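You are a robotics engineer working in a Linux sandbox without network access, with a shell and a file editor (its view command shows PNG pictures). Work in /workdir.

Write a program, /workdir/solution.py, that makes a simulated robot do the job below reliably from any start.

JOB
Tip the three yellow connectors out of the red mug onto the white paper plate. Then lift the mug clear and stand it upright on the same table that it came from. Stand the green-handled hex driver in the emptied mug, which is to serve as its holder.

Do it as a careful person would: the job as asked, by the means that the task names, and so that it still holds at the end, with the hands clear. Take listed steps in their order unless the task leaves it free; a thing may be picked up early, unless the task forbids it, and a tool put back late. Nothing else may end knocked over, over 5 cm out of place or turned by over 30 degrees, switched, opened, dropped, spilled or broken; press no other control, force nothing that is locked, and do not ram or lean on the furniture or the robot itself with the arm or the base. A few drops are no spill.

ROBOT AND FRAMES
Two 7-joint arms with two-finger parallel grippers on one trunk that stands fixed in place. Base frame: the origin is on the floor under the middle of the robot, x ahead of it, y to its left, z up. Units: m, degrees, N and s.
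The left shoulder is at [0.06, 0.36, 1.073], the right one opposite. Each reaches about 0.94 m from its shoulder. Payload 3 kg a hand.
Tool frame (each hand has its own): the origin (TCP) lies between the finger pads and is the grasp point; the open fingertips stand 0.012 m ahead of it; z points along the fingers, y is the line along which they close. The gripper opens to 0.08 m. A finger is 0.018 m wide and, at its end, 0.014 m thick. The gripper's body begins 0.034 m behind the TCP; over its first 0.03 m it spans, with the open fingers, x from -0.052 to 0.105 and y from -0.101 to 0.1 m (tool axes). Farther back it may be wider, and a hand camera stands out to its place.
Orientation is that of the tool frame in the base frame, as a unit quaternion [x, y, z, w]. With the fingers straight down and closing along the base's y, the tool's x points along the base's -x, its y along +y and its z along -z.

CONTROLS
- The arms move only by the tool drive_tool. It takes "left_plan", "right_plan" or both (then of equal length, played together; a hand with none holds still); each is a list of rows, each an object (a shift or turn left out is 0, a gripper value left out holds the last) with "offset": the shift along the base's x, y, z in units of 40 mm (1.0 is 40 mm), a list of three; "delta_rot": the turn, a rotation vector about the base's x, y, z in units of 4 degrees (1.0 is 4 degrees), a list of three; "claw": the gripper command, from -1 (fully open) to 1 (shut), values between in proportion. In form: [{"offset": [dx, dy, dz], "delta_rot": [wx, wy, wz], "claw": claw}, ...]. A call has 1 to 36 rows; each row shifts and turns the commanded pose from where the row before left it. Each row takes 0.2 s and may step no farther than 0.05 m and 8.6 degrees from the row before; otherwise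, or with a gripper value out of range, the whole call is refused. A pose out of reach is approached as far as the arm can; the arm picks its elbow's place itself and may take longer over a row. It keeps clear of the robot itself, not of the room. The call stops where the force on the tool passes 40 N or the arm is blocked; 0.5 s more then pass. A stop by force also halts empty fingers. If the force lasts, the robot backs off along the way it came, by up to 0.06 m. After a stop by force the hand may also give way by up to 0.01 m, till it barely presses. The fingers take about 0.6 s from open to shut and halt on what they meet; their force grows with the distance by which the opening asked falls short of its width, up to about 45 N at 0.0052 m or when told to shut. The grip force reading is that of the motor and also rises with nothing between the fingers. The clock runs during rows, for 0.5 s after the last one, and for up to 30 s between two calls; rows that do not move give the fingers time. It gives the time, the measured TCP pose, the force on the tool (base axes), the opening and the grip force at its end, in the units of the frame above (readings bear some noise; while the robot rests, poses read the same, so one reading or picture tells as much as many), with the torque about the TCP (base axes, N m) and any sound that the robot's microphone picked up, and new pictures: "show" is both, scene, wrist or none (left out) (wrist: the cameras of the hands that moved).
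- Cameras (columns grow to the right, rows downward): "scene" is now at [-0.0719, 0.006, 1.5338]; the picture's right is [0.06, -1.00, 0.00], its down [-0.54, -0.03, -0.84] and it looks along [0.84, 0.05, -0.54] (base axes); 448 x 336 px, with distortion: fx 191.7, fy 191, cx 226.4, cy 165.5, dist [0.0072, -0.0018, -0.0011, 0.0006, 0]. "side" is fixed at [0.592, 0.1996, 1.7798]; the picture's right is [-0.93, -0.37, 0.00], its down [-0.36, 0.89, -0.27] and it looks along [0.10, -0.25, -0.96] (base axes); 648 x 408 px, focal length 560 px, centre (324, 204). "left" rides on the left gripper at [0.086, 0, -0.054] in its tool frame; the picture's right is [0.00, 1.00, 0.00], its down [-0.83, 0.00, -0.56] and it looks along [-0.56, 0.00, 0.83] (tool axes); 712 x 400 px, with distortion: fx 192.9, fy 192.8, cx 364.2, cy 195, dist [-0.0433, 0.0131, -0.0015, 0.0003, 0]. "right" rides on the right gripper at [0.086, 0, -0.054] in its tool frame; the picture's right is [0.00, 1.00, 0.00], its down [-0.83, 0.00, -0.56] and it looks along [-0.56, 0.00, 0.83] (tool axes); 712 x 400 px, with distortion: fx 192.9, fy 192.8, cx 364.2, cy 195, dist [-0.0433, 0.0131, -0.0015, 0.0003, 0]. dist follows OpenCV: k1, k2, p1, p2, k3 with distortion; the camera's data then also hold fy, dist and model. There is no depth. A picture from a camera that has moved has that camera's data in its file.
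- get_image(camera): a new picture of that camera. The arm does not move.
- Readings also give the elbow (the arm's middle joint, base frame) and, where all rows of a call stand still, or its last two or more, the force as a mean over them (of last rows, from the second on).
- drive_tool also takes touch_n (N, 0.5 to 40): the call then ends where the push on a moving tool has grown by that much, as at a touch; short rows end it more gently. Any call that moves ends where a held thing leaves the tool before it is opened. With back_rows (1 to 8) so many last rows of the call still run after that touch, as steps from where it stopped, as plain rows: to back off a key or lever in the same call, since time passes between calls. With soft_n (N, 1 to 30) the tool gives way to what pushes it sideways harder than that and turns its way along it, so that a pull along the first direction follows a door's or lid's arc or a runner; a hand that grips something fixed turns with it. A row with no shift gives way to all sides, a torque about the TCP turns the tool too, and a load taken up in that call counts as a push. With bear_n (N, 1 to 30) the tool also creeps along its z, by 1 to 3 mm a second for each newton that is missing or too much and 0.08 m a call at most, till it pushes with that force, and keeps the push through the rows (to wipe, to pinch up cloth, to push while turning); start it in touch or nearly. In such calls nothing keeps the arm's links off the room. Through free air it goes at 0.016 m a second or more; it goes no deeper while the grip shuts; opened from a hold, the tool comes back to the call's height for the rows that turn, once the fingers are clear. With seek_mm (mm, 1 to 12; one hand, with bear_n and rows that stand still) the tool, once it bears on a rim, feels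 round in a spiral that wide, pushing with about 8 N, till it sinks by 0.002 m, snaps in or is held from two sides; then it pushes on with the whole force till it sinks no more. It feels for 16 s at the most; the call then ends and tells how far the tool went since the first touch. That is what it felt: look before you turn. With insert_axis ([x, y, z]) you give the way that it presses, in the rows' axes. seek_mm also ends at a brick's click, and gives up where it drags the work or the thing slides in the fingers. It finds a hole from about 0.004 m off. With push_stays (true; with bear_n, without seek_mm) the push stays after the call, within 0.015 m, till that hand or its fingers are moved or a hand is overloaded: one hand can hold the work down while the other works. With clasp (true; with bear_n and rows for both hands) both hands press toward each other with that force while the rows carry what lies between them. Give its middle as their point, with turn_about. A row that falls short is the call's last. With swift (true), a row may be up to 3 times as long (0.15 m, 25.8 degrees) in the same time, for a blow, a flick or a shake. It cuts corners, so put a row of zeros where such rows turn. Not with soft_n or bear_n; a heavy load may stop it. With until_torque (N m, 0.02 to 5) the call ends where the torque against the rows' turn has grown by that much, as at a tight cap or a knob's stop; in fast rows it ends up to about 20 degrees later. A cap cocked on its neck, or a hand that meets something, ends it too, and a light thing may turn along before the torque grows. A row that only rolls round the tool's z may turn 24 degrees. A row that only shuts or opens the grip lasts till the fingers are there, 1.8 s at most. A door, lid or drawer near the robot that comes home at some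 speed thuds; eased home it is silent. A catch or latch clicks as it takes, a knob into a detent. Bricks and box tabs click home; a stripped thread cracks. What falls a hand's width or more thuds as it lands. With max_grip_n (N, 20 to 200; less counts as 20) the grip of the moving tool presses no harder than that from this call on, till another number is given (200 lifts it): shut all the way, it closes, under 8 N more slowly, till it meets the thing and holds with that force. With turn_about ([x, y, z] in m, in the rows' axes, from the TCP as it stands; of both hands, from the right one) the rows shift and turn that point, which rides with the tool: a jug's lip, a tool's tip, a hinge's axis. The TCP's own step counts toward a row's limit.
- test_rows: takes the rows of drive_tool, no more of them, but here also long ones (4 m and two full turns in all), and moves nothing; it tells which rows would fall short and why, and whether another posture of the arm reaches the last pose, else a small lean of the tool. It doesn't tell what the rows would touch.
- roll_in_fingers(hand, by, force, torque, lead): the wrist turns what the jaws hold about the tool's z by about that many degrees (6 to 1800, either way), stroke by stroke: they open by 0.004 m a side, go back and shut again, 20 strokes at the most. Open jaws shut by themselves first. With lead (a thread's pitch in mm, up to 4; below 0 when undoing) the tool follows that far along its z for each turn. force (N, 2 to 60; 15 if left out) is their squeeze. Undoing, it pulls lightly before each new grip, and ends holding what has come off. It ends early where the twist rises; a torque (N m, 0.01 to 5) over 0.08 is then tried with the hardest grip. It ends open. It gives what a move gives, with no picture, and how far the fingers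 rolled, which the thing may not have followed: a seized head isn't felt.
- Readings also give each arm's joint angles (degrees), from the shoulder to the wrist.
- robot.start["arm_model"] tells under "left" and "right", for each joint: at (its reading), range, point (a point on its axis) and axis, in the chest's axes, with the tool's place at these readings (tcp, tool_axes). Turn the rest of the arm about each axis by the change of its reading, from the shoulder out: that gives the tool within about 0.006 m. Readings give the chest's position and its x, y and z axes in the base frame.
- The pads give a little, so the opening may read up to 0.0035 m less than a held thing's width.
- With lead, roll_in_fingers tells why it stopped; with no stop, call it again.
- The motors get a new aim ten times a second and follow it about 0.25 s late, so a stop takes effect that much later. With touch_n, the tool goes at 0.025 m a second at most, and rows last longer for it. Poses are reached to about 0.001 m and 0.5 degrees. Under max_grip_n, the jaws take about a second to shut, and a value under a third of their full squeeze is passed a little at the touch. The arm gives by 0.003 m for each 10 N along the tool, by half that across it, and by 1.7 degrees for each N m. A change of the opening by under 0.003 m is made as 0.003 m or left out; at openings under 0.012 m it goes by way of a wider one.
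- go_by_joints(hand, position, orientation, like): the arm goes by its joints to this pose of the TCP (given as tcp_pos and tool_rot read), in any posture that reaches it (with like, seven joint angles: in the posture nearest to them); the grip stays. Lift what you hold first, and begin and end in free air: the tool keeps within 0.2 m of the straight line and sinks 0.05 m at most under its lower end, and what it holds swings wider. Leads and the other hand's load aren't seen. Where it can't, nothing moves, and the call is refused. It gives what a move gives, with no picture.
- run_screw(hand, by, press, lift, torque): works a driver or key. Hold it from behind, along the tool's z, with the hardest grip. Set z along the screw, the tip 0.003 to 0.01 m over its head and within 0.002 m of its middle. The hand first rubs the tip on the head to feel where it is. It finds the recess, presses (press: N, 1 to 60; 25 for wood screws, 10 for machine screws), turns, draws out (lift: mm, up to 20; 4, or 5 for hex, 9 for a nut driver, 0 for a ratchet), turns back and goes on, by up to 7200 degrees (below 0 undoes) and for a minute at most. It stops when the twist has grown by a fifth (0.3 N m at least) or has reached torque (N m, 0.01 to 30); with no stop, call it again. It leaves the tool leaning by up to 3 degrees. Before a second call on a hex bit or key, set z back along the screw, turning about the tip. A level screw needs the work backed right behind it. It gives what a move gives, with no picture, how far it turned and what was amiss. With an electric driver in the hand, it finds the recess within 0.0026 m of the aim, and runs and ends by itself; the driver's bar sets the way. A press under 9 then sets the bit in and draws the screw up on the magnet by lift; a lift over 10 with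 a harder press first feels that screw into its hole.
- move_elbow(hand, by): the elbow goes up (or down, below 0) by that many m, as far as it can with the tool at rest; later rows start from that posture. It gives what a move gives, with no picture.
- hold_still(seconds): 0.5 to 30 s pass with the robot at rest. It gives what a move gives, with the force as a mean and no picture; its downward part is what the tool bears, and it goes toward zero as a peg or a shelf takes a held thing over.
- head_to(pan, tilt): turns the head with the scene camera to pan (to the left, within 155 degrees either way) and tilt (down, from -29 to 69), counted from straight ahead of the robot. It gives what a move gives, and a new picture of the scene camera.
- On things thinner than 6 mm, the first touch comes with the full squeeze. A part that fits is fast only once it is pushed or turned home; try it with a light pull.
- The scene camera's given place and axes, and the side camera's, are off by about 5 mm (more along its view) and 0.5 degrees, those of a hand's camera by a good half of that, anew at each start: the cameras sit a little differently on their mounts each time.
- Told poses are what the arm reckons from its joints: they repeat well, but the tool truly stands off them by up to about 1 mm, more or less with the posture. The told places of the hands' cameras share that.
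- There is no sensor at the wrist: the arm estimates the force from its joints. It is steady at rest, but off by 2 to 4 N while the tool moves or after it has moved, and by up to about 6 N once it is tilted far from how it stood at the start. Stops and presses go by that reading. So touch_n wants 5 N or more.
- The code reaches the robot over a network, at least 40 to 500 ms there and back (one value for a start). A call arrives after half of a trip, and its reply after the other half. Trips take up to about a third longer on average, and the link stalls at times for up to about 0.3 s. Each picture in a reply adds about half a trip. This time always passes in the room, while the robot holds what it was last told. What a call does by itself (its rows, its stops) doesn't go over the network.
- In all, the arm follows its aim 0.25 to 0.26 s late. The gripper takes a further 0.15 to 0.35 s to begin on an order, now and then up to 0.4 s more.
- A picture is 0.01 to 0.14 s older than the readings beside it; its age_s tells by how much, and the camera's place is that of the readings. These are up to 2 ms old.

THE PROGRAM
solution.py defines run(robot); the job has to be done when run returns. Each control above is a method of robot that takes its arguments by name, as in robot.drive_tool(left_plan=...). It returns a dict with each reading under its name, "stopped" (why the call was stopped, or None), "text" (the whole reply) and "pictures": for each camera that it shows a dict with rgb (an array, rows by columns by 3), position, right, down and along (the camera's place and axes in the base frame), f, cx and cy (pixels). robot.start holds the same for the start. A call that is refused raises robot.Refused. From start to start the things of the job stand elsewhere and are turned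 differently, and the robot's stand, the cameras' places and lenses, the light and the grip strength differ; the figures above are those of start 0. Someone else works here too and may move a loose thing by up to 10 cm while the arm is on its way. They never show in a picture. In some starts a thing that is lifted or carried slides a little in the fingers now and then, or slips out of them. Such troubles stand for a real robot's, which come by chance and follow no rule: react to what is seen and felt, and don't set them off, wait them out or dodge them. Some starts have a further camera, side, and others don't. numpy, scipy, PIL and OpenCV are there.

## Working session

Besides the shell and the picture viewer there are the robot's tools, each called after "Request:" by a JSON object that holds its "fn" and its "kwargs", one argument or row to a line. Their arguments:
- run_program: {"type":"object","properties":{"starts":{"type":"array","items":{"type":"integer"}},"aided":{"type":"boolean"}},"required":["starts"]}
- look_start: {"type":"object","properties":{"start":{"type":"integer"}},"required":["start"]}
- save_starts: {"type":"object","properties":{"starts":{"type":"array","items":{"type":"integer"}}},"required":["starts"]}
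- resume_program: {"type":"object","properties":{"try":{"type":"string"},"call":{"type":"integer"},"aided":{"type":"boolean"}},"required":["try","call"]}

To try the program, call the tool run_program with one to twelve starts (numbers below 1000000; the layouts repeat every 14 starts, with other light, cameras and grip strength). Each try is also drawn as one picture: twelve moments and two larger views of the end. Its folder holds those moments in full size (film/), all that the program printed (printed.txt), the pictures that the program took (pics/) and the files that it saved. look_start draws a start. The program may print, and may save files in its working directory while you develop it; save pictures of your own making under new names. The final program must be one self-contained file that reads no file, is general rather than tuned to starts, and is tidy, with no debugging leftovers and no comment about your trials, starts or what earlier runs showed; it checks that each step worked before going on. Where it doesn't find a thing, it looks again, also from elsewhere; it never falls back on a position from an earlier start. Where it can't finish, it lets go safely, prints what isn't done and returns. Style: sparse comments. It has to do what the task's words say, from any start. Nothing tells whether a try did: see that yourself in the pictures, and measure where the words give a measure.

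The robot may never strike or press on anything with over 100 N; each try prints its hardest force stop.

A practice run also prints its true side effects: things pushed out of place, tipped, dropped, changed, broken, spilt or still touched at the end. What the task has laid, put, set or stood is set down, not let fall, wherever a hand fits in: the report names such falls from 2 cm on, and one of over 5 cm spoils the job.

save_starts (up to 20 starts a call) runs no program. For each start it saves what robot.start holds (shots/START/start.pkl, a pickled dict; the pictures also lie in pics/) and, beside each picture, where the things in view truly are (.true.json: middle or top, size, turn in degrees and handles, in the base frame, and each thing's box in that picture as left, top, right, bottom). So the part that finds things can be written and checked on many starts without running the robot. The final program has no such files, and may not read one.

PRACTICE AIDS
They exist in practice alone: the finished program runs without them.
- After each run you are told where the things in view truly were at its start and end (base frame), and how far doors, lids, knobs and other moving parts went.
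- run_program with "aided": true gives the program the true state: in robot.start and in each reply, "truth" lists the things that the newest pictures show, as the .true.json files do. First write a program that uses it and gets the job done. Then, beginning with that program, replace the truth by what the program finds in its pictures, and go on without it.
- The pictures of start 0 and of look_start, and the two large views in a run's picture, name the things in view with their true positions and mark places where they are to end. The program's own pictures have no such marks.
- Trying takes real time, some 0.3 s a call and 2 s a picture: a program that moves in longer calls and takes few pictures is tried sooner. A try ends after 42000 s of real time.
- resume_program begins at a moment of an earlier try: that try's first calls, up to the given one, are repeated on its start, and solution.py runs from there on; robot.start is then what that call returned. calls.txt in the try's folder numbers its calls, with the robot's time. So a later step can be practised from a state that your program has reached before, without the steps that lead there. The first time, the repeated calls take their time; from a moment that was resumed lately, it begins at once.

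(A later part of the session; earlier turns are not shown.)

```bash
cd /workdir && ls -la . src dev && wc -l src/*.py && cat build.sh
```

```text
.:
total 108
drwxr-xr-x  9 agent agent  4096 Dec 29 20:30 .
drwxr-xr-x 22 root  root   4096 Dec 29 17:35 ..
-rwxr-xr-x  1 agent agent   182 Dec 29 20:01 build.sh
drwxr-xr-x  3 agent agent  4096 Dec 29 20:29 dev
drwxr-xr-x  2 agent agent  4096 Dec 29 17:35 pics
drwxr-xr-x 82 agent agent  4096 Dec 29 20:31 runs
drwxr-xr-x 36 agent agent  4096 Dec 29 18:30 shots
-rw-r--r--  1 agent agent 62850 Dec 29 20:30 solution.py
drwxr-xr-x  2 agent agent  4096 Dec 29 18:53 src
drwxr-xr-x  3 agent agent  4096 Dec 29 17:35 start0
drwxr-xr-x  2 agent agent  4096 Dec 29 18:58 view

dev:
total 140
drwxr-xr-x 3 agent agent 4096 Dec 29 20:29 .
drwxr-xr-x 9 agent agent 4096 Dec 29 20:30 ..
-rw-r--r-- 1 agent agent 1785 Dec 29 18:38 E.pkl
-rw-r--r-- 1 agent agent 2074 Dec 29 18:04 base.py
-rw-r--r-- 1 agent agent 1188 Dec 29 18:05 cam.py
-rw-r--r-- 1 agent agent  866 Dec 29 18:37 data.py
-rw-r--r-- 1 agent agent 1084 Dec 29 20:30 drop.py
-rw-r--r-- 1 agent agent 1123 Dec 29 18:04 e1.py
-rw-r--r-- 1 agent agent 2064 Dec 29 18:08 e2.py
-rw-r--r-- 1 agent agent 1818 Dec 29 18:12 e3.py
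-rw-r--r-- 1 agent agent 5460 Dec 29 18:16 e4.py
-rw-r--r-- 1 agent agent  668 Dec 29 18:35 f1.py
-rw-r--r-- 1 agent agent 2213 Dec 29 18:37 f2.py
-rw-r--r-- 1 agent agent 1062 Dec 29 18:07 k1.py
-rw-r--r-- 1 agent agent 2083 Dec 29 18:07 kin.py
-rw-r--r-- 1 agent agent  454 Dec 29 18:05 m1.py
-rw-r--r-- 1 agent agent  241 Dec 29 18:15 m2.py
-rw-r--r-- 1 agent agent  660 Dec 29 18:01 mont.py
-rw-r--r-- 1 agent agent 4834 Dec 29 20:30 probe.py
-rw-r--r-- 1 agent agent  641 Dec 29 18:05 sheet.py
drwxr-xr-x 2 agent agent 4096 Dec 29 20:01 src_v1
-rw-r--r-- 1 agent agent 1113 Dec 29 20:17 stat.py
-rw-r--r-- 1 agent agent  197 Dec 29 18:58 sub.py
-rw-r--r-- 1 agent agent 1096 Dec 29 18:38 t1.py
-rw-r--r-- 1 agent agent  594 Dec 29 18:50 t2.py
-rw-r--r-- 1 agent agent  967 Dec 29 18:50 t3.py
-rw-r--r-- 1 agent agent  566 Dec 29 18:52 t4.py
-rw-r--r-- 1 agent agent 1458 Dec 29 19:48 t5.py
-rw-r--r-- 1 agent agent  850 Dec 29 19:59 t6.py
-rw-r--r-- 1 agent agent  898 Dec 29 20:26 t7.py
-rw-r--r-- 1 agent agent 1041 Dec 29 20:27 t8.py
-rw-r--r-- 1 agent agent  630 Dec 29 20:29 t9.py
-rw-r--r-- 1 agent agent  568 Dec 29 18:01 truth.py

src:
total 72
drwxr-xr-x 2 agent agent  4096 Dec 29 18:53 .
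drwxr-xr-x 9 agent agent  4096 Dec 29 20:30 ..
-rw-r--r-- 1 agent agent  3289 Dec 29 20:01 a_geometry.py
-rw-r--r-- 1 agent agent  4744 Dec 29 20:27 b_view.py
-rw-r--r-- 1 agent agent 14885 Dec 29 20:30 c_find.py
-rw-r--r-- 1 agent agent  6211 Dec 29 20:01 d_arm.py
-rw-r--r-- 1 agent agent  3860 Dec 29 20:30 e_poses.py
-rw-r--r-- 1 agent agent 23943 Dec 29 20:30 f_job.py
   99 src/a_geometry.py
   98 src/b_view.py
  297 src/c_find.py
  126 src/d_arm.py
   78 src/e_poses.py
  488 src/f_job.py
 1186 total
#!/bin/bash
cd /workdir; cat src/*.py > solution.py; for x in "$@"; do cat dev/$x.py >> solution.py; done; python3 -m py_compile solution.py && wc -l solution.py; rm -rf __pycache__
```

```bash
cd /workdir && cat src/a_geometry.py src/b_view.py
```

```text
"""Tip the connectors from the mug onto the plate, stand the mug down, stand the hex driver in it."""
import itertools

import cv2
import numpy as np
from scipy.optimize import least_squares, minimize
from scipy.spatial import cKDTree
from scipy.spatial.transform import Rotation

X, Y, Z = np.eye(3)
DOWN = np.diag([-1.0, 1.0, -1.0])

# Mug frame: origin under the middle of its foot, z toward the mouth, handle toward -x.
MUG_R, MUG_H, MUG_FLOOR, MOUTH_R = 0.039, 0.095, 0.007, 0.0365
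HANDLE = np.array([(-0.040, 0.072), (-0.046, 0.077), (-0.054, 0.079), (-0.065, 0.075), (-0.0715, 0.065),
                   (-0.073, 0.055), (-0.070, 0.042), (-0.061, 0.026), (-0.051, 0.019), (-0.039, 0.015)])
HANDLE_TOP = (-0.065, 0, 0.071)
PLATE_R, PLATE_H, WELL_R = 0.11, 0.018, 0.065
CONNECTORS, CONNECTOR_AREA = 3, 270  # mm^2 from above
TALLEST, CARRY_HEIGHT, STANDOFF, HOVER, BRINK = 0.15, 0.03, 0.075, 0.11, 94

# Driver frame: origin in the middle of its green grip, x toward the tip.
GRIP_R, GRIP_LENGTH, BUTT, TIP = 0.0085, 0.085, -0.0525, 0.1195

# Tool frame.
CAMERA = np.array([0.086, 0.0, -0.054])
OPEN, AJAR, FINGERTIP = 0.08, 0.04, 0.0125
STRAIGHT_ELBOW = 30.0
BODY = [((-0.027, 0.027), (-0.105, 0.105), (-0.11, -0.034)),
        ((0.075, 0.115), (-0.02, 0.02), (-0.08, -0.045)),
        ((-0.05, 0.05), (-0.05, 0.05), (-0.25, -0.11))]


def turn(axis, degrees):
    return Rotation.from_rotvec(np.radians(degrees) * np.asarray(axis, float)).as_matrix()


def unit(vector):
    return vector / np.linalg.norm(vector)


def heading(degrees):
    return turn(Z, degrees)[:, 0]


def azimuth(vector):
    return np.degrees(np.arctan2(vector[1], vector[0]))


def wrap(degrees, middle=0.0):
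    return (degrees - middle + 180) % 360 - 180 + middle


def turn_between(first, second):
    return Rotation.from_matrix(second.R @ first.R.T).as_rotvec(degrees=True)


def flat_distance(a, b):
    return np.linalg.norm((np.asarray(a) - b)[..., :2], axis=-1)


def circle(radius, height=0.0, count=48):
    angles = np.linspace(0, 2 * np.pi, count, endpoint=False)
    return np.stack([radius * np.cos(angles), radius * np.sin(angles), np.full(count, height)], 1)


def box(spans, spacing=1.0):
    ticks = [np.linspace(low, high, int(abs(high - low) / spacing) + 2) for low, high in spans]
    return np.array(list(itertools.product(*ticks)))


class Pose:
    def __init__(self, position, rotation=np.eye(3)):
        self.p, self.R = np.array(position, float), rotation

    def __matmul__(self, other):
        return Pose(self.place(other.p), self.R @ other.R)

    def __add__(self, shift):
        return Pose(self.p + shift, self.R)

    def place(self, points):
        return np.asarray(points) @ self.R.T + self.p

    def inverse(self):
        return Pose(-self.R.T @ self.p, self.R.T)

    def backed(self, distance):
        return self + -distance * self.R[:, 2]

    def tilt(self):
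        return np.degrees(np.arccos(np.clip(self.R[2, 2], -1, 1)))


FINGERS = box([(-0.009, 0.009), (-AJAR / 2 - 0.014, AJAR / 2 + 0.014), (-0.03, FINGERTIP)], 0.02)
HAND = np.vstack([FINGERS] + [box(spans, 0.025) for spans in BODY])
MUG_MIDDLE = Pose(MUG_H / 2 * Z)
CONNECTOR_POINTS = box([(-0.008, 0.008), (-0.008, 0.008), (0, 0.008)])
DRIVER_POINTS = np.linspace(BUTT, TIP, 18)[:, None] * X


class View:
    """A white-balanced picture (white is 1) with its camera, and the hand that carries it, if any."""

    def __init__(self, picture, tool=None, opening=0.08, mount_error=np.zeros(3)):
        rgb = cv2.GaussianBlur(picture["rgb"].astype(np.float32), (0, 0), 0.6)
        pale = rgb[(np.ptp(rgb, axis=2) < 0.3 * rgb.max(2)) & (rgb.max(2) < 250)]
        level = pale.mean(1)
        self.rgb = rgb / np.median(pale[level > 0.6 * np.percentile(level, 97)], axis=0)
        self.grey = self.rgb.mean(2)
        self.axes = np.array([picture["right"], picture["down"], picture["along"]], float)
        self.focal = np.array([picture["f"], picture.get("fy", picture["f"])])
        self.centre = np.array([picture["cx"], picture["cy"]])
        self.lens = np.array(picture.get("dist", np.zeros(5)), float)
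        self.eye = np.array(picture["position"], float)
        self.tool = tool
        self.open = np.ones(self.grey.shape, np.float32)
        if tool is not None:
            self.eye += tool.R @ mount_error
            self.hide_hand(opening)

    def hide_hand(self, opening):
        parts = [box(BODY[0], 0.02) * [0.8, 1, 1]]
        for side in (-1, 1):
            inner = side * opening / 2
            parts.append(box([(-0.01, 0.01), (inner, inner + side * 0.015), (-0.007, 0.013)]))
            parts.append(box([(-0.011, 0.011), (inner + side * 0.008, inner + side * 0.026), (-0.036, -0.005)]))
        for part in parts:
            self.open[self.outline(self.tool.place(part))] = 0

    def outline(self, points):
        pixels = self.project(points)
        pixels = pixels[np.abs(pixels).max(1) < 2000].round().astype(np.int32)
        mask = np.zeros(self.grey.shape, np.uint8)
        if len(pixels):
            cv2.fillConvexPoly(mask, cv2.convexHull(pixels), 1)
        return mask > 0

    def project(self, points):
        local = (np.asarray(points) - self.eye) @ self.axes.T
        depth = np.maximum(local[..., 2], 1e-4)
        x, y = local[..., 0] / depth, local[..., 1] / depth
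        k1, k2, p1, p2, k3 = self.lens
        r2 = np.minimum(x * x + y * y, 5.0)
        gain = 1 + r2 * (k1 + r2 * (k2 + r2 * k3))
        xy = np.clip(x * y, -2.5, 2.5)
        bent = np.stack([x * gain + 2 * p1 * xy + p2 * (r2 + 2 * np.minimum(x * x, 5.0)),
                         y * gain + 2 * p2 * xy + p1 * (r2 + 2 * np.minimum(y * y, 5.0))], -1)
        return np.clip(bent * self.focal + self.centre, -3000, 3000)

    def ray(self, pixel):
        raw = ((np.asarray(pixel, float) - self.centre) / self.focal).reshape(1, 1, 2)
        return unit(np.append(cv2.undistortPoints(raw, np.eye(3), self.lens), 1) @ self.axes)

    def on_level(self, pixel, height):
        ray = self.ray(pixel)
        return self.eye + ray * (height - self.eye[2]) / min(ray[2], -1e-3)

    def sample(self, image, points):
        pixels = self.project(points).astype(np.float32)
        rows = pixels.reshape(-1, pixels.shape[-2], 2)
        values = cv2.remap(image.astype(np.float32), rows, None, cv2.INTER_LINEAR)
        return values.reshape(pixels.shape[:-1] + image.shape[2:])

    def red(self):
        r, g, b = np.moveaxis(self.rgb, 2, 0)
        return (r > 1.7 * np.maximum(g, b)) & (r - np.maximum(g, b) > 0.12)

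    def redness(self):
        """Share of each pixel that is red, scaled by the strongest red near it."""
        r, g, b = np.moveaxis(self.rgb, 2, 0)
        chroma = np.maximum(r - g - np.abs(g - b) - 0.02, 0)
        strongest = np.maximum(cv2.dilate(chroma, np.ones((5, 5))), 0.12)
        return np.clip(2.2 * chroma / strongest - 0.55, 0, 1)

    def green(self):
        r, g, b = np.moveaxis(self.rgb, 2, 0)
        return (g - np.maximum(r, b) > 0.025 + 0.13 * g) & (self.open > 0)

    def yellow(self, purity=0.38):
        r, g, b = np.moveaxis(self.rgb, 2, 0)
        return (g - b > 0.02 + purity * g) & (g > 0.58 * r) & (g < 1.02 * r) & (self.open > 0)

    def bare(self):
        """Where the picture shows a pale, even surface, as the table's is."""
        smooth = cv2.GaussianBlur(self.grey, (0, 0), 0.8)
        slope = np.hypot(cv2.Sobel(smooth, -1, 1, 0), cv2.Sobel(smooth, -1, 0, 1)) / 8
        busy = (slope > 0.04 * smooth) | (smooth < 0.35) | (np.ptp(self.rgb, axis=2) > 0.3 * smooth)
        busy = cv2.morphologyEx(busy.astype(np.uint8), cv2.MORPH_CLOSE, np.ones((13, 13)))
        return (busy == 0) & (self.open > 0)


def blobs(mask, least):
    """Area and middle pixel of each patch of a mask, the largest first."""
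    _, _, stats, middles = cv2.connectedComponentsWithStats(mask.astype(np.uint8))
    found = [(area, middle) for area, middle in zip(stats[1:, 4], middles[1:]) if area >= least]
    return sorted(found, key=lambda blob: -blob[0])
```

```bash
cd /workdir && cat src/c_find.py
```

```text
def mount_error(view):
    """How far a hand's camera sits off its told place, from the outline of the open finger pads."""
    outline = np.array([(0.0106, 0.0479, 0.0086), (0.0106, 0.04, 0.0086), (-0.0078, 0.04, 0.0086),
                        (-0.0078, 0.04, -0.005), (-0.0078, 0.0479, -0.005), (0.0106, 0.0479, -0.005)])
    pads = np.array([outline, outline * [1, -1, 1]])

    def cost(millimetres, gap):
        corners = view.project(view.tool.place(pads - millimetres / 1000))
        edges = np.roll(corners, -1, 1) - corners
        out = edges[..., ::-1] * [1, -1] / np.linalg.norm(edges, axis=2, keepdims=True)
        out *= np.sign(((corners - corners.mean(1, keepdims=True)) * out).sum(2, keepdims=True))
        points = corners[:, :, None] + np.linspace(0.15, 0.85, 8)[:, None] * edges[:, :, None]
        outer, inner = (cv2.remap(view.grey, (points + step * out[:, :, None]).reshape(12, 8, 2).astype(np.float32),
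                                  None, cv2.INTER_LINEAR) for step in (gap, -gap))
        return -((outer - inner) / (outer + inner + 0.1)).mean(1) @ np.tile([1, 0.3, 0.3, 1, 1, 1], 2)

    rough = min(box([(-8, 8)] * 3, 2.1), key=lambda shift: cost(shift, 2.5))
    fit = minimize(cost, rough, args=(1.5,), method="Nelder-Mead",
                   options={"initial_simplex": rough + np.eye(4, 3), "xatol": 0.05, "fatol": 1e-3})
    return fit.x / 1000 if fit.fun < -1.5 else np.zeros(3)


def handle_rings():
    along = np.gradient(HANDLE, axis=0)
    across = along[:, ::-1] * [1, -1] / np.linalg.norm(along, axis=1, keepdims=True)
    section = circle(1, count=10)
    flat = HANDLE[:, None] + 0.0042 * section[None, :, :1] * across[:, None]
    return np.stack([flat[..., 0], np.tile(0.0072 * section[:, 1], (len(HANDLE), 1)), flat[..., 1]], -1)


MUG_BODY = np.vstack([circle(MUG_R - 0.006), circle(MUG_R - 0.001, 0.006), circle(MUG_R, MUG_H)])
MUG_MOUTH = circle(MOUTH_R, MUG_H)
MUG_HANDLE = handle_rings()
MUG_POINTS = np.vstack([MUG_BODY, MUG_HANDLE.reshape(-1, 3)])


def draw_mug(view, mug, corner, shape):
    """The red parts of a mug at this pose, as they would show in a window of the picture."""
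    canvas = np.zeros((shape[0] * 3, shape[1] * 3), np.uint8)

    def pixels(points):
        return ((view.project(mug.place(points)) - corner + 0.5) * 3 - 0.5).round().astype(np.int32)

    rings = pixels(MUG_HANDLE)
    for part in [pixels(MUG_BODY)] + [np.vstack(pair) for pair in zip(rings, rings[1:])]:
        cv2.fillConvexPoly(canvas, cv2.convexHull(part), 255)
    if mug.inverse().place(view.eye)[2] > MUG_H:
        cv2.fillConvexPoly(canvas, cv2.convexHull(pixels(MUG_MOUTH)), 0)
    return cv2.resize(canvas, shape[::-1], interpolation=cv2.INTER_AREA).astype(np.float32) / 255


def fit_mug(views, pose_of, count, stiffness=0.0):
    """Fit pose_of(count numbers, in mm or degrees) to the red in the views; also gives the overlap, 0 to 1."""
    windows = []
    for view in views:
        pixels = view.project(pose_of(np.zeros(count)).place(MUG_POINTS))
        low = np.maximum(pixels.min(0) - 25, 0).astype(int)
        high = np.minimum(pixels.max(0) + 25, view.grey.shape[::-1]).astype(int)
        if (high - low).min() > 30:
            crop = np.s_[low[1]:high[1], low[0]:high[0]]
            windows.append((view, low, view.redness()[crop] * view.open[crop], view.open[crop]))
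    numbers = np.zeros(count)
    if not windows:
        return pose_of(numbers), 0.0

    def pairs(values):
        return [(draw_mug(view, pose_of(values), low, red.shape) * free, red) for view, low, red, free in windows]

    def misfit(values, blur):
        parts = [cv2.GaussianBlur(drawn - red, (0, 0), blur)[::2, ::2].ravel() for drawn, red in pairs(values)]
        return np.concatenate(parts + [stiffness * values])

    for blur in (5.0, 2.5, 1.2):
        def slopes(values, blur):
            return np.stack([misfit(values + step, blur) - misfit(values - step, blur)
                             for step in 0.5 * np.eye(count)], 1)

        numbers = least_squares(misfit, numbers, slopes, args=(blur,), x_scale=5.0, ftol=2e-3, max_nfev=10).x
    both = pairs(numbers)
    union = sum(np.maximum(*pair).sum() for pair in both)
    return pose_of(numbers), sum(np.minimum(*pair).sum() for pair in both) / max(union, 1)


def fit_standing_mug(views, guess, free_height=False):
    def pose_of(v):
        return Pose(guess.p + np.array([v[0], v[1], v[3] if free_height else 0]) / 1000, turn(Z, 1.5 * v[2]) @ guess.R)

    return fit_mug(views, pose_of, 4 if free_height else 3)


def fit_fallen_mug(views, guess):
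    def pose_of(v):
        middle = (guess @ MUG_MIDDLE).p + np.array([v[0], v[1], 0]) / 1000
        return Pose(middle, turn(Z, 1.5 * v[2]) @ guess.R @ turn(Z, 1.5 * v[3])) @ MUG_MIDDLE.inverse()

    return fit_mug(views, pose_of, 4)


def refit_mug(views, mug, free_height=False):
    return fit_fallen_mug(views, mug) if mug.tilt() > 1 else fit_standing_mug(views, mug, free_height)


def fit_held_mug(view, guess):
    """A mug between the pads shifts and turns mainly in their plane."""
    def pose_of(v):
        slide = Pose(np.array([v[0], 0.3 * v[1], v[2]]) / 1000,
                     Rotation.from_rotvec([0.3 * v[3], v[4], 0.3 * v[5]], degrees=True).as_matrix())
        return view.tool @ slide @ guess

    mug, overlap = fit_mug([view], pose_of, 6, stiffness=0.05)
    return view.tool.inverse() @ mug, overlap


def locate_red(views):
    """The place where the lines of sight to mug-sized red patches meet."""
    sights = [(view, view.ray(pixel), area) for view in views for area, pixel in blobs(view.red(), 25)[:3]]
    best, most = None, 0.0
    for (a, ray_a, _), (b, ray_b, _) in itertools.combinations(sights, 2):
        if a is b or abs(ray_a @ ray_b) > 0.98:
            continue
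        reach = np.linalg.lstsq(np.stack([ray_a, -ray_b], 1), b.eye - a.eye, rcond=None)[0]
        point = (a.eye + reach[0] * ray_a + b.eye + reach[1] * ray_b) / 2
        areas = [area * ((point - view.eye) @ view.axes[2] / view.focal[0]) ** 2 for view, ray, area in sights
                 if np.linalg.norm(np.cross(point - view.eye, ray)) < 0.025]
        if reach.min() > 0.1 and len(areas) > 1 and sum(np.minimum(areas, 0.005)) > max(most, 0.002):
            best, most = point, sum(np.minimum(areas, 0.005))
    return best


def search_mug(views, foot, free_height=False):
    """Fit a standing mug near foot with its handle tried all round."""
    mug, _ = max((fit_standing_mug(views, Pose(foot, turn(Z, yaw)), free_height) for yaw in range(0, 360, 60)),
                 key=lambda fit: fit[1])
    return fit_standing_mug(views, mug, free_height)


def search_fallen_mug(views, foot):
    """Fit a mug that lies on its side near foot, whichever way."""
    guesses = [Pose(foot + MUG_R * Z, turn(Z, yaw) @ turn(Y, 90) @ turn(Z, roll)) @ MUG_MIDDLE.inverse()
               for yaw in range(0, 360, 45) for roll in (-110, 110)]
    mug, _ = max((fit_fallen_mug(views, guess) for guess in guesses), key=lambda fit: fit[1])
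    return fit_fallen_mug(views, mug)


def level_grid(middle, half, step):
    ticks = np.arange(-half, half + step / 2, step)
    return middle + ticks[None, :, None] * X + ticks[:, None, None] * Y


def find_plate(views, table, near, within):
    """The middle of the plate, from its round rim and well, and how clearly they show (0 to 1)."""
    step, total, seen = 0.002, 0.0, 0.0
    for radius, height, weight in ((PLATE_R, PLATE_H, 1.0), (0.077, 0.013, 0.4), (WELL_R, 0.004, 0.4)):
        grid = level_grid(np.append(near[:2], table + height), within + PLATE_R + 0.01, step)
        spokes = level_grid(np.zeros(3), radius + 3 * step - radius % step, step)
        ring = np.exp(-((np.linalg.norm(spokes, axis=2) - radius) / 0.002) ** 2)
        ring *= weight / ring.sum()
        twice = 2 * np.arctan2(spokes[..., 1], spokes[..., 0])
        for view in views:
            grey = cv2.GaussianBlur(view.sample(view.grey, grid), (0, 0), 0.8)
            usable = cv2.erode((view.sample(view.open, grid) > 0.99).astype(np.float32), np.ones((5, 5)))
            gx, gy = cv2.Sobel(grey, -1, 1, 0) / 8, cv2.Sobel(grey, -1, 0, 1) / 8
            scale = usable / (gx * gx + gy * gy + 0.012 ** 2)
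            total = total + cv2.filter2D((gx * gx - gy * gy) * scale, -1, ring * np.cos(twice))
            total = total + cv2.filter2D(2 * gx * gy * scale, -1, ring * np.sin(twice))
            seen = seen + cv2.filter2D(usable, -1, ring)
    score = total / np.maximum(seen, 0.8 * len(views) ** 0.7) * (flat_distance(grid, near) <= within)
    best = np.unravel_index(score.argmax(), score.shape)
    return np.append(grid[best][:2], table), score[best]


def green_bar(view, plane, half):
    """The driver's grip in the xy plane of a pose: its two ends, its width and how much of it shows green."""
    step = 0.001
    grid = level_grid(np.zeros(3), half, step)
    green = (view.sample(view.green(), plane.place(grid)) > 0.5).astype(np.uint8)
    count, labels = cv2.connectedComponents(cv2.dilate(green, np.ones((29, 29))))
    if count < 2:
        return None
    points = grid[(labels == np.bincount(labels[green > 0]).argmax()) & (green > 0)]
    if len(points) < 250:
        return None
    middle, size, angle = cv2.minAreaRect((points[:, :2] * 1000).astype(np.float32))
    along = plane.R @ heading(angle if size[0] > size[1] else angle + 90)
    middle = plane.place(np.append(middle, 0) / 1000)
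    sight = view.eye - middle
    overhang = GRIP_R * (sight @ along) / abs(sight @ plane.R[:, 2])
    return middle + 0.6 * overhang * along, along, max(size) / 1000 - abs(overhang), min(size) / 1000


def find_driver(view, table):
    """The lying driver's pose: origin in the middle of its green grip, x toward its tip."""
    for _, pixel in blobs(view.green(), 12)[:4]:
        bar = green_bar(view, Pose(view.on_level(pixel, table + GRIP_R)), 0.11)
        if bar is None:
            continue
        middle, along, length, width = bar
        if abs(length - GRIP_LENGTH) > 0.018 or width > 0.045:
            continue
        ends = [Pose(middle, turn(Z, azimuth(way))) for way in (along, -along)]
        return max(ends, key=lambda driver: tip_evidence(view, driver))
    return None


def tip_evidence(view, driver):
    """Grows where a dark cap lies behind the grip and a thin brass shaft ahead of it."""
    half = GRIP_LENGTH / 2
    cap = view.sample(view.grey, driver.place(box([(-half - 0.009, -half - 0.004), (-0.004, 0.004), (0, 0.002)], 0.002)))
    lanes = np.arange(-0.012, 0.0121, 0.001)[:, None, None] * Y + np.linspace(half + 0.015, half + 0.07, 20)[:, None] * X
    colours = view.sample(view.rgb, driver.place(lanes))
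    brass = (colours[..., 0] - colours[..., 2]).mean(1)
    return 4 * (brass[7:-7].max() - np.median(brass)) - np.median(cap)


def driver_lies_at(view, driver):
    spine = driver.place(box([(-0.035, 0.035), (-0.008, 0.008), (0, 0)], 0.002))
    shown = view.sample(view.open, spine) > 0.99
    return view.sample(view.green(), spine)[shown].sum() >= 0.25 * shown.sum()


def measure_held_driver(view, tool, guess):
    """The driver's pose in the tool frame, as another camera sees it in the plane of the pads."""
    plane = tool @ Pose(guess.p, turn(X, 90))
    bar = green_bar(view, plane, 0.08)
    if bar is None or abs(bar[2] - GRIP_LENGTH) > 0.014 or bar[3] > 0.032:
        return None
    along = tool.R.T @ bar[1]
    along *= np.sign(along @ guess.R[:, 0])
    return pinched(Pose(tool.inverse().place(bar[0]), np.stack([along, guess.R[:, 1], guess.R[:, 2]], 1)))


def pinched(driver):
    """A driver's pose in the tool frame once the shut pads have drawn it into their plane."""
    along, across = unit(driver.R[:, 0] * [1, 0, 1]), Y * np.sign(driver.R[1, 1])
    return Pose(driver.p * [1, 0, 1], np.stack([along, across, np.cross(along, across)], 1))


def driver_stands_in(views, mug):
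    """Whether all views show green at one place well above the mug's mouth."""
    space = np.vstack([level_grid(mug.p + (MUG_H + height) * Z, 0.08, 0.002) for height in (0.025, 0.032, 0.039)])
    return np.all([view.sample(view.green(), space) > 0.5 for view in views], axis=0).sum() > 20


def yellow_in_mug(view, mug):
    """In the shade of the mug, yellow shows as a dull brown."""
    mouth = view.outline(mug.place(circle(MOUTH_R - 0.003, MUG_H)))
    return bool(blobs(view.yellow(purity=0.16) & mouth, 0.004 * mouth.sum() + 4))


def find_connectors(view, plate):
    """The places of the yellow patches on and round the plate, and how many connectors each is worth."""
    grid = level_grid(plate + 0.01 * Z, 0.24, 0.001)
    patches = (view.sample(view.yellow(), grid) > 0.5).astype(np.uint8)
    patches = cv2.morphologyEx(patches, cv2.MORPH_CLOSE, np.ones((3, 3)))
    patches = cv2.morphologyEx(patches, cv2.MORPH_OPEN, np.ones((5, 5)))
    return [(grid[round(row), round(column)], max(round(area / CONNECTOR_AREA), 1))
            for area, (column, row) in blobs(patches, 0.25 * CONNECTOR_AREA) if area < 5 * CONNECTOR_AREA]


class Clutter:
    """What may stand on the table round a thing: all that the views do not show in front of bare table."""

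    def __init__(self, views, table, thing, known=np.zeros((0, 3))):
        grid = level_grid(np.append(thing.mean(0)[:2], table), 0.32, 0.008)
        masks = [np.dstack([view.bare(), view.open]) for view in views]

        def clear(height):
            votes, voters = np.sum([view.sample(mask, grid + height * Z) > 0.5 for view, mask in zip(views, masks)],
                                   axis=0).transpose(2, 0, 1)
            return 3 * votes > voters

        bare = clear(0.0) | (cKDTree(np.vstack([thing, known])[:, :2]).query(grid[..., :2])[0] < 0.035)
        wide = cv2.morphologyEx(clear(0.0).astype(np.uint8), cv2.MORPH_OPEN, np.ones((5, 5)))
        wide[len(wide) // 2, len(wide) // 2] = 1
        top = cv2.fillConvexPoly(np.zeros_like(wide), cv2.convexHull(cv2.findNonZero(wide)), 1)
        top[[0, -1]] = 0
        self.beyond = cKDTree(grid[top == 0][:, :2])
        self.covered = cKDTree(np.vstack([grid[~bare | (top == 0)], known])[:, :2])
        standing = cv2.morphologyEx((~bare).astype(np.uint8) & top, cv2.MORPH_OPEN, np.ones((3, 3))) > 0
        points = [known]
        for height in np.arange(0.008, TALLEST, 0.008):
            standing &= ~clear(height)
            if height > 0.03:
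                points.append(grid[standing] + height * Z)
        self.things = cKDTree(np.vstack(points))

    def room(self, points):
        return self.things.query(points, distance_upper_bound=0.06)[0].min(initial=0.06)

    def inside(self, point):
        return self.beyond.query(point[:2])[0]

    def margin(self, points):
        """How much bare table there is round these points, seen from above."""
        return self.covered.query(np.reshape(points, (-1, 3))[:, :2])[0].min()
```

```bash
cd /workdir && cat src/d_arm.py src/e_poses.py
```

```text
class Setback(Exception):
    """A step has not worked, so things have to be looked at anew."""


class Chain:
    """An arm's joints, for telling beforehand how easily it takes a pose."""

    def __init__(self, start, hand):
        model = start["arm_model"][hand]
        chest = Pose(start["chest position"], np.array(start["chest axes"]).T)
        self.zero, self.limits = np.array(model["at"]), np.array(model["range"])
        self.points, self.axes = chest.place(model["point"]), np.array(model["axis"]) @ chest.R.T
        self.tool = chest @ Pose(model["tcp"], np.array(model["tool_axes"]).T)

    def forward(self, angles):
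        link, points, axes = Pose(np.zeros(3)), [], []
        turns = Rotation.from_rotvec(self.axes * (angles - self.zero)[:, None], degrees=True).as_matrix()
        for point, axis, rotation in zip(self.points, self.axes, turns):
            points.append(link.place(point))
            axes.append(link.R @ axis)
            link = link @ Pose(point - rotation @ point, rotation)
        return link @ self.tool, np.array(points), np.array(axes)

    def solve(self, pose):
        """Joint angles with the elbow up, and the degrees to spare before a limit (below 0: out of reach)."""
        angles, free = self.zero * [1, 1, 0, 1, 1, 1, 1], [0, 1, 3, 4, 5]
        for _ in range(20):
            tool, points, axes = self.forward(angles)
            error = np.append(pose.p - tool.p, 0.3 * (pose.R[:, 2] - tool.R[:, 2]))
            if np.linalg.norm(error) < 0.001:
                break
            slopes = np.hstack([np.cross(axes, tool.p - points), 0.3 * np.cross(axes, tool.R[:, 2])])[free]
            step = np.degrees(np.linalg.solve(slopes @ slopes.T + 2e-4 * np.eye(5), slopes @ error))
            angles[free] += step * min(1, 25 / np.abs(step).max())
            angles[3] = max(angles[3], STRAIGHT_ELBOW)
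        roll = azimuth(tool.R.T @ pose.R[:, 0]) * np.sign(axes[6] @ tool.R[:, 2])
        angles[6] = wrap(angles[6] + roll, self.limits[6].mean())
        spare = min((angles - self.limits[:, 0]).min(), (self.limits[:, 1] - angles).min(), angles[3] - STRAIGHT_ELBOW)
        return angles, spare if np.linalg.norm(error) < 0.001 else -1.0

    def reaches(self, poses, spare):
        return all(self.solve(pose)[1] > spare for pose in poses)


def subdivide(start, poses, step, swing):
    path = []
    for last, pose in zip([start] + poses, poses):
        rotation = turn_between(last, pose)
        count = int(max(np.linalg.norm(pose.p - last.p) / step, np.linalg.norm(rotation) / swing) + 0.999) or 1
        path += [Pose(last.p + share * (pose.p - last.p), turn(rotation, share) @ last.R)
                 for share in np.arange(1, count + 1) / count]
    return path


class Arm:
    def __init__(self, robot, hand):
        self.robot, self.hand = robot, hand
        self.side = 1 if hand == "left" else -1
        self.chain = Chain(robot.start, hand)
        self.load = self.held = self.width = None
        self.read(robot.start)
        self.mount = mount_error(View(robot.start["pictures"][hand], self.pose, self.opening))

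    def read(self, reply):
        self.pose = Pose(reply[f"{self.hand}_tcp_pos"], Rotation.from_quat(reply[f"{self.hand}_tool_rot"]).as_matrix())
        self.opening = reply[f"{self.hand}_gripper_width"]
        self.angles = np.array(reply[f"{self.hand}_joint angles"])

    def look(self):
        return View(self.robot.get_image(camera=self.hand)["pictures"][self.hand], self.pose, self.opening, self.mount)

    def plan(self, path, **more):
        return {f"{self.hand}_plan": [
            {"offset": ((pose.p - last.p) / 0.04).tolist(), "delta_rot": (turn_between(last, pose) / 4).tolist(), **more}
            for last, pose in zip([self.pose] + path, path)]}

    def can_follow(self, poses):
        try:
            return "would fall short" not in self.robot.test_rows(**self.plan(poses))["text"]
        except self.robot.Refused:
            return False

    def move(self, poses, step=0.04, swing=8.0, touch=None):
        """Go through the poses; with touch (N), stop at a touch and tell whether there was one."""
        options = {"touch_n": touch} if touch else {}
        while poses:
            path = subdivide(self.pose, poses, step, swing)
            path, poses = path[:36], path[36:]
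            reply = self.robot.drive_tool(**self.plan(path), **options)
            self.read(reply)
            stop = reply["stopped"] or ""
            if self.load is not None and (self.opening < self.width / 3 or "left the tool" in stop):
                self.load = self.held = None
                raise Setback("it slipped out of the fingers")
            if stop and touch:
                return True
            if stop or np.linalg.norm(self.pose.p - path[-1].p) > 0.008:
                raise Setback(f"the {self.hand} arm fell short: {stop}")
        return False

    def carry(self, poses, **options):
        """As move, for poses of the held thing."""
        return self.move([pose @ self.held.inverse() for pose in poses], **options)

    def grip(self, opening):
        claw = 1 - 2 * opening / OPEN
        self.read(self.robot.drive_tool(**{f"{self.hand}_plan": [{"claw": claw}]}))

    def hold(self, load, held):
        self.load, self.held, self.width = load, held, self.opening

    def raised(self, pose, level):
        """The pose, lifted if need be till the hand and its load are above a level."""
        points = HAND if self.load is None else np.vstack([HAND, self.held.place(self.load)])
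        return pose + max(level - pose.place(points)[:, 2].min(), 0) * Z

    def route(self, goal, level):
        """Up to a level, across while the wrist turns the way that its joints allow, and down."""
        first, last = self.raised(self.pose, level), self.raised(goal, level)
        change = self.chain.solve(last)[0] - self.angles
        count = int(np.abs(change).max() / 35) + 1
        between = [Pose(first.p + share * (last.p - first.p), self.chain.forward(self.angles + share * change)[0].R)
                   for share in np.arange(1, count) / count]
        return [first] + [self.raised(pose, level) for pose in between] + [last, goal]


def watching(target, yaw, slope, distance):
    """The tool pose whose camera sees the target along yaw, slope degrees below level, clear of the fingers."""
    rotation = turn(Z, yaw) @ turn(Y, min(slope - 66, 0)) @ DOWN
    return Pose(target - distance * turn(Z, yaw) @ turn(Y, slope) @ X - rotation @ CAMERA, rotation)


def handle_grip(slope):
    """The tool in the mug's frame, pinching the top of the handle with the camera above."""
    return Pose(HANDLE_TOP, turn(Y, slope - 90) @ DOWN @ turn(Z, 180))


def rim_grips():
    """Tool poses in the mug's frame with a finger on either side of its wall, the plainest first."""
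    return [Pose((MUG_R - 0.002) * heading(angle) + (MUG_H - 0.011) * Z,
                 turn(Z, angle) @ turn(X, slant) @ turn(Z, flip) @ DOWN)
            for slant, angle, flip in itertools.product(
                (0, 22, -22, 32, -32), sorted(range(-130, 131, 10), key=abs), (90, -90))]


def above(mug, table):
    return mug + (table + CARRY_HEIGHT - mug.place(MUG_POINTS)[:, 2].min()) * Z


def righting(mug, table, swing=0.0):
    """The mug's way, just clear of the table, till it is upright and has swung round by so many degrees."""
    axis, middle = unit(np.cross(mug.R[:, 2], Z) + 1e-9 * X), (mug @ MUG_MIDDLE).p
    rotations = [turn(Z, min(2 * share, 1) * swing) @ turn(axis, share * mug.tilt()) @ mug.R
                 for share in np.linspace(0, 1, 9)]
    return [above(Pose(middle, rotation) @ MUG_MIDDLE.inverse(), table) for rotation in rotations]


def pouring(plate, yaw, tilt):
    """The mug with its lip low over the plate's well, short of the middle by about the connectors' run."""
    rotation = turn(Z, yaw) @ turn(Y, tilt)
    return Pose(plate - 0.045 * heading(yaw) + CARRY_HEIGHT * Z - rotation @ [MUG_R, 0, MUG_H], rotation)


def carrying(mug, plate, yaw, upright):
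    """The mug's way from its place to the brink of pouring: low, and upright for that share of it."""
    start, end = (mug @ MUG_MIDDLE).p, (pouring(plate, yaw, BRINK) @ MUG_MIDDLE).p
    way = []
    for share in np.linspace(0, 1, 9):
        tilt = BRINK * max(share - upright, 0) / (1 - upright)
        rotation = turn(Z, yaw + (1 - share) * wrap(azimuth(mug.R[:, 0]) - yaw)) @ turn(Y, tilt)
        middle = Pose(start + min(share / 0.8, 1) * (end - start), rotation)
        way.append(above(middle @ MUG_MIDDLE.inverse(), plate[2]))
    return way


def driver_grips():
    """Tool poses in the lying driver's frame, each with a cost that grows as it departs from the plain one."""
    grips = []
    for flip, lean, along, roll, skew in itertools.product(
            (0, 180), (0, 10, -10, -18, -26, 20, 32), (-0.012, -0.026, 0.01, 0.03), (0, -7, 7), (0, -10, 10, -20, 20)):
        rotation = turn(Z, skew) @ turn(X, roll) @ turn(Y, -lean) @ turn(Z, flip) @ DOWN
        lift = -GRIP_R - (FINGERS @ rotation.T)[:, 2].min()
        grip = Pose(along * X + lift * rotation[:, 2] / rotation[2, 2], rotation)
        if grip.place(HAND[len(FINGERS):])[:, 2].min() > 0.004:
            cost = flip / 90 + abs(lean) / 20 + abs(along + 0.012) / 0.015 + abs(roll) / 4 + abs(skew) / 10
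            grips.append((cost, grip))
    return grips


def inserting(mug, yaw):
    """The driver's way into the mug, tip first, leaning ever more toward yaw as it will when let go."""
    way = []
    for back, height, lean in ((0, MUG_H + 0.05, 12), (0, MUG_H + 0.015, 12), (0.012, 0.05, 17),
                               (0.023, MUG_FLOOR + 0.012, 26), (0.023, MUG_FLOOR, 26)):
        rotation = turn(Z, yaw + 180) @ turn(Y, 90 - lean)
        way.append(Pose(mug.p - back * heading(yaw) + height * Z - TIP * rotation[:, 0], rotation))
    return way


def solid_mug(mug):
    rings = [circle(MUG_R, height, 32) for height in np.linspace(0, MUG_H, 12)]
    return mug.place(np.vstack(rings + [MUG_POINTS, np.zeros(3)]))
```

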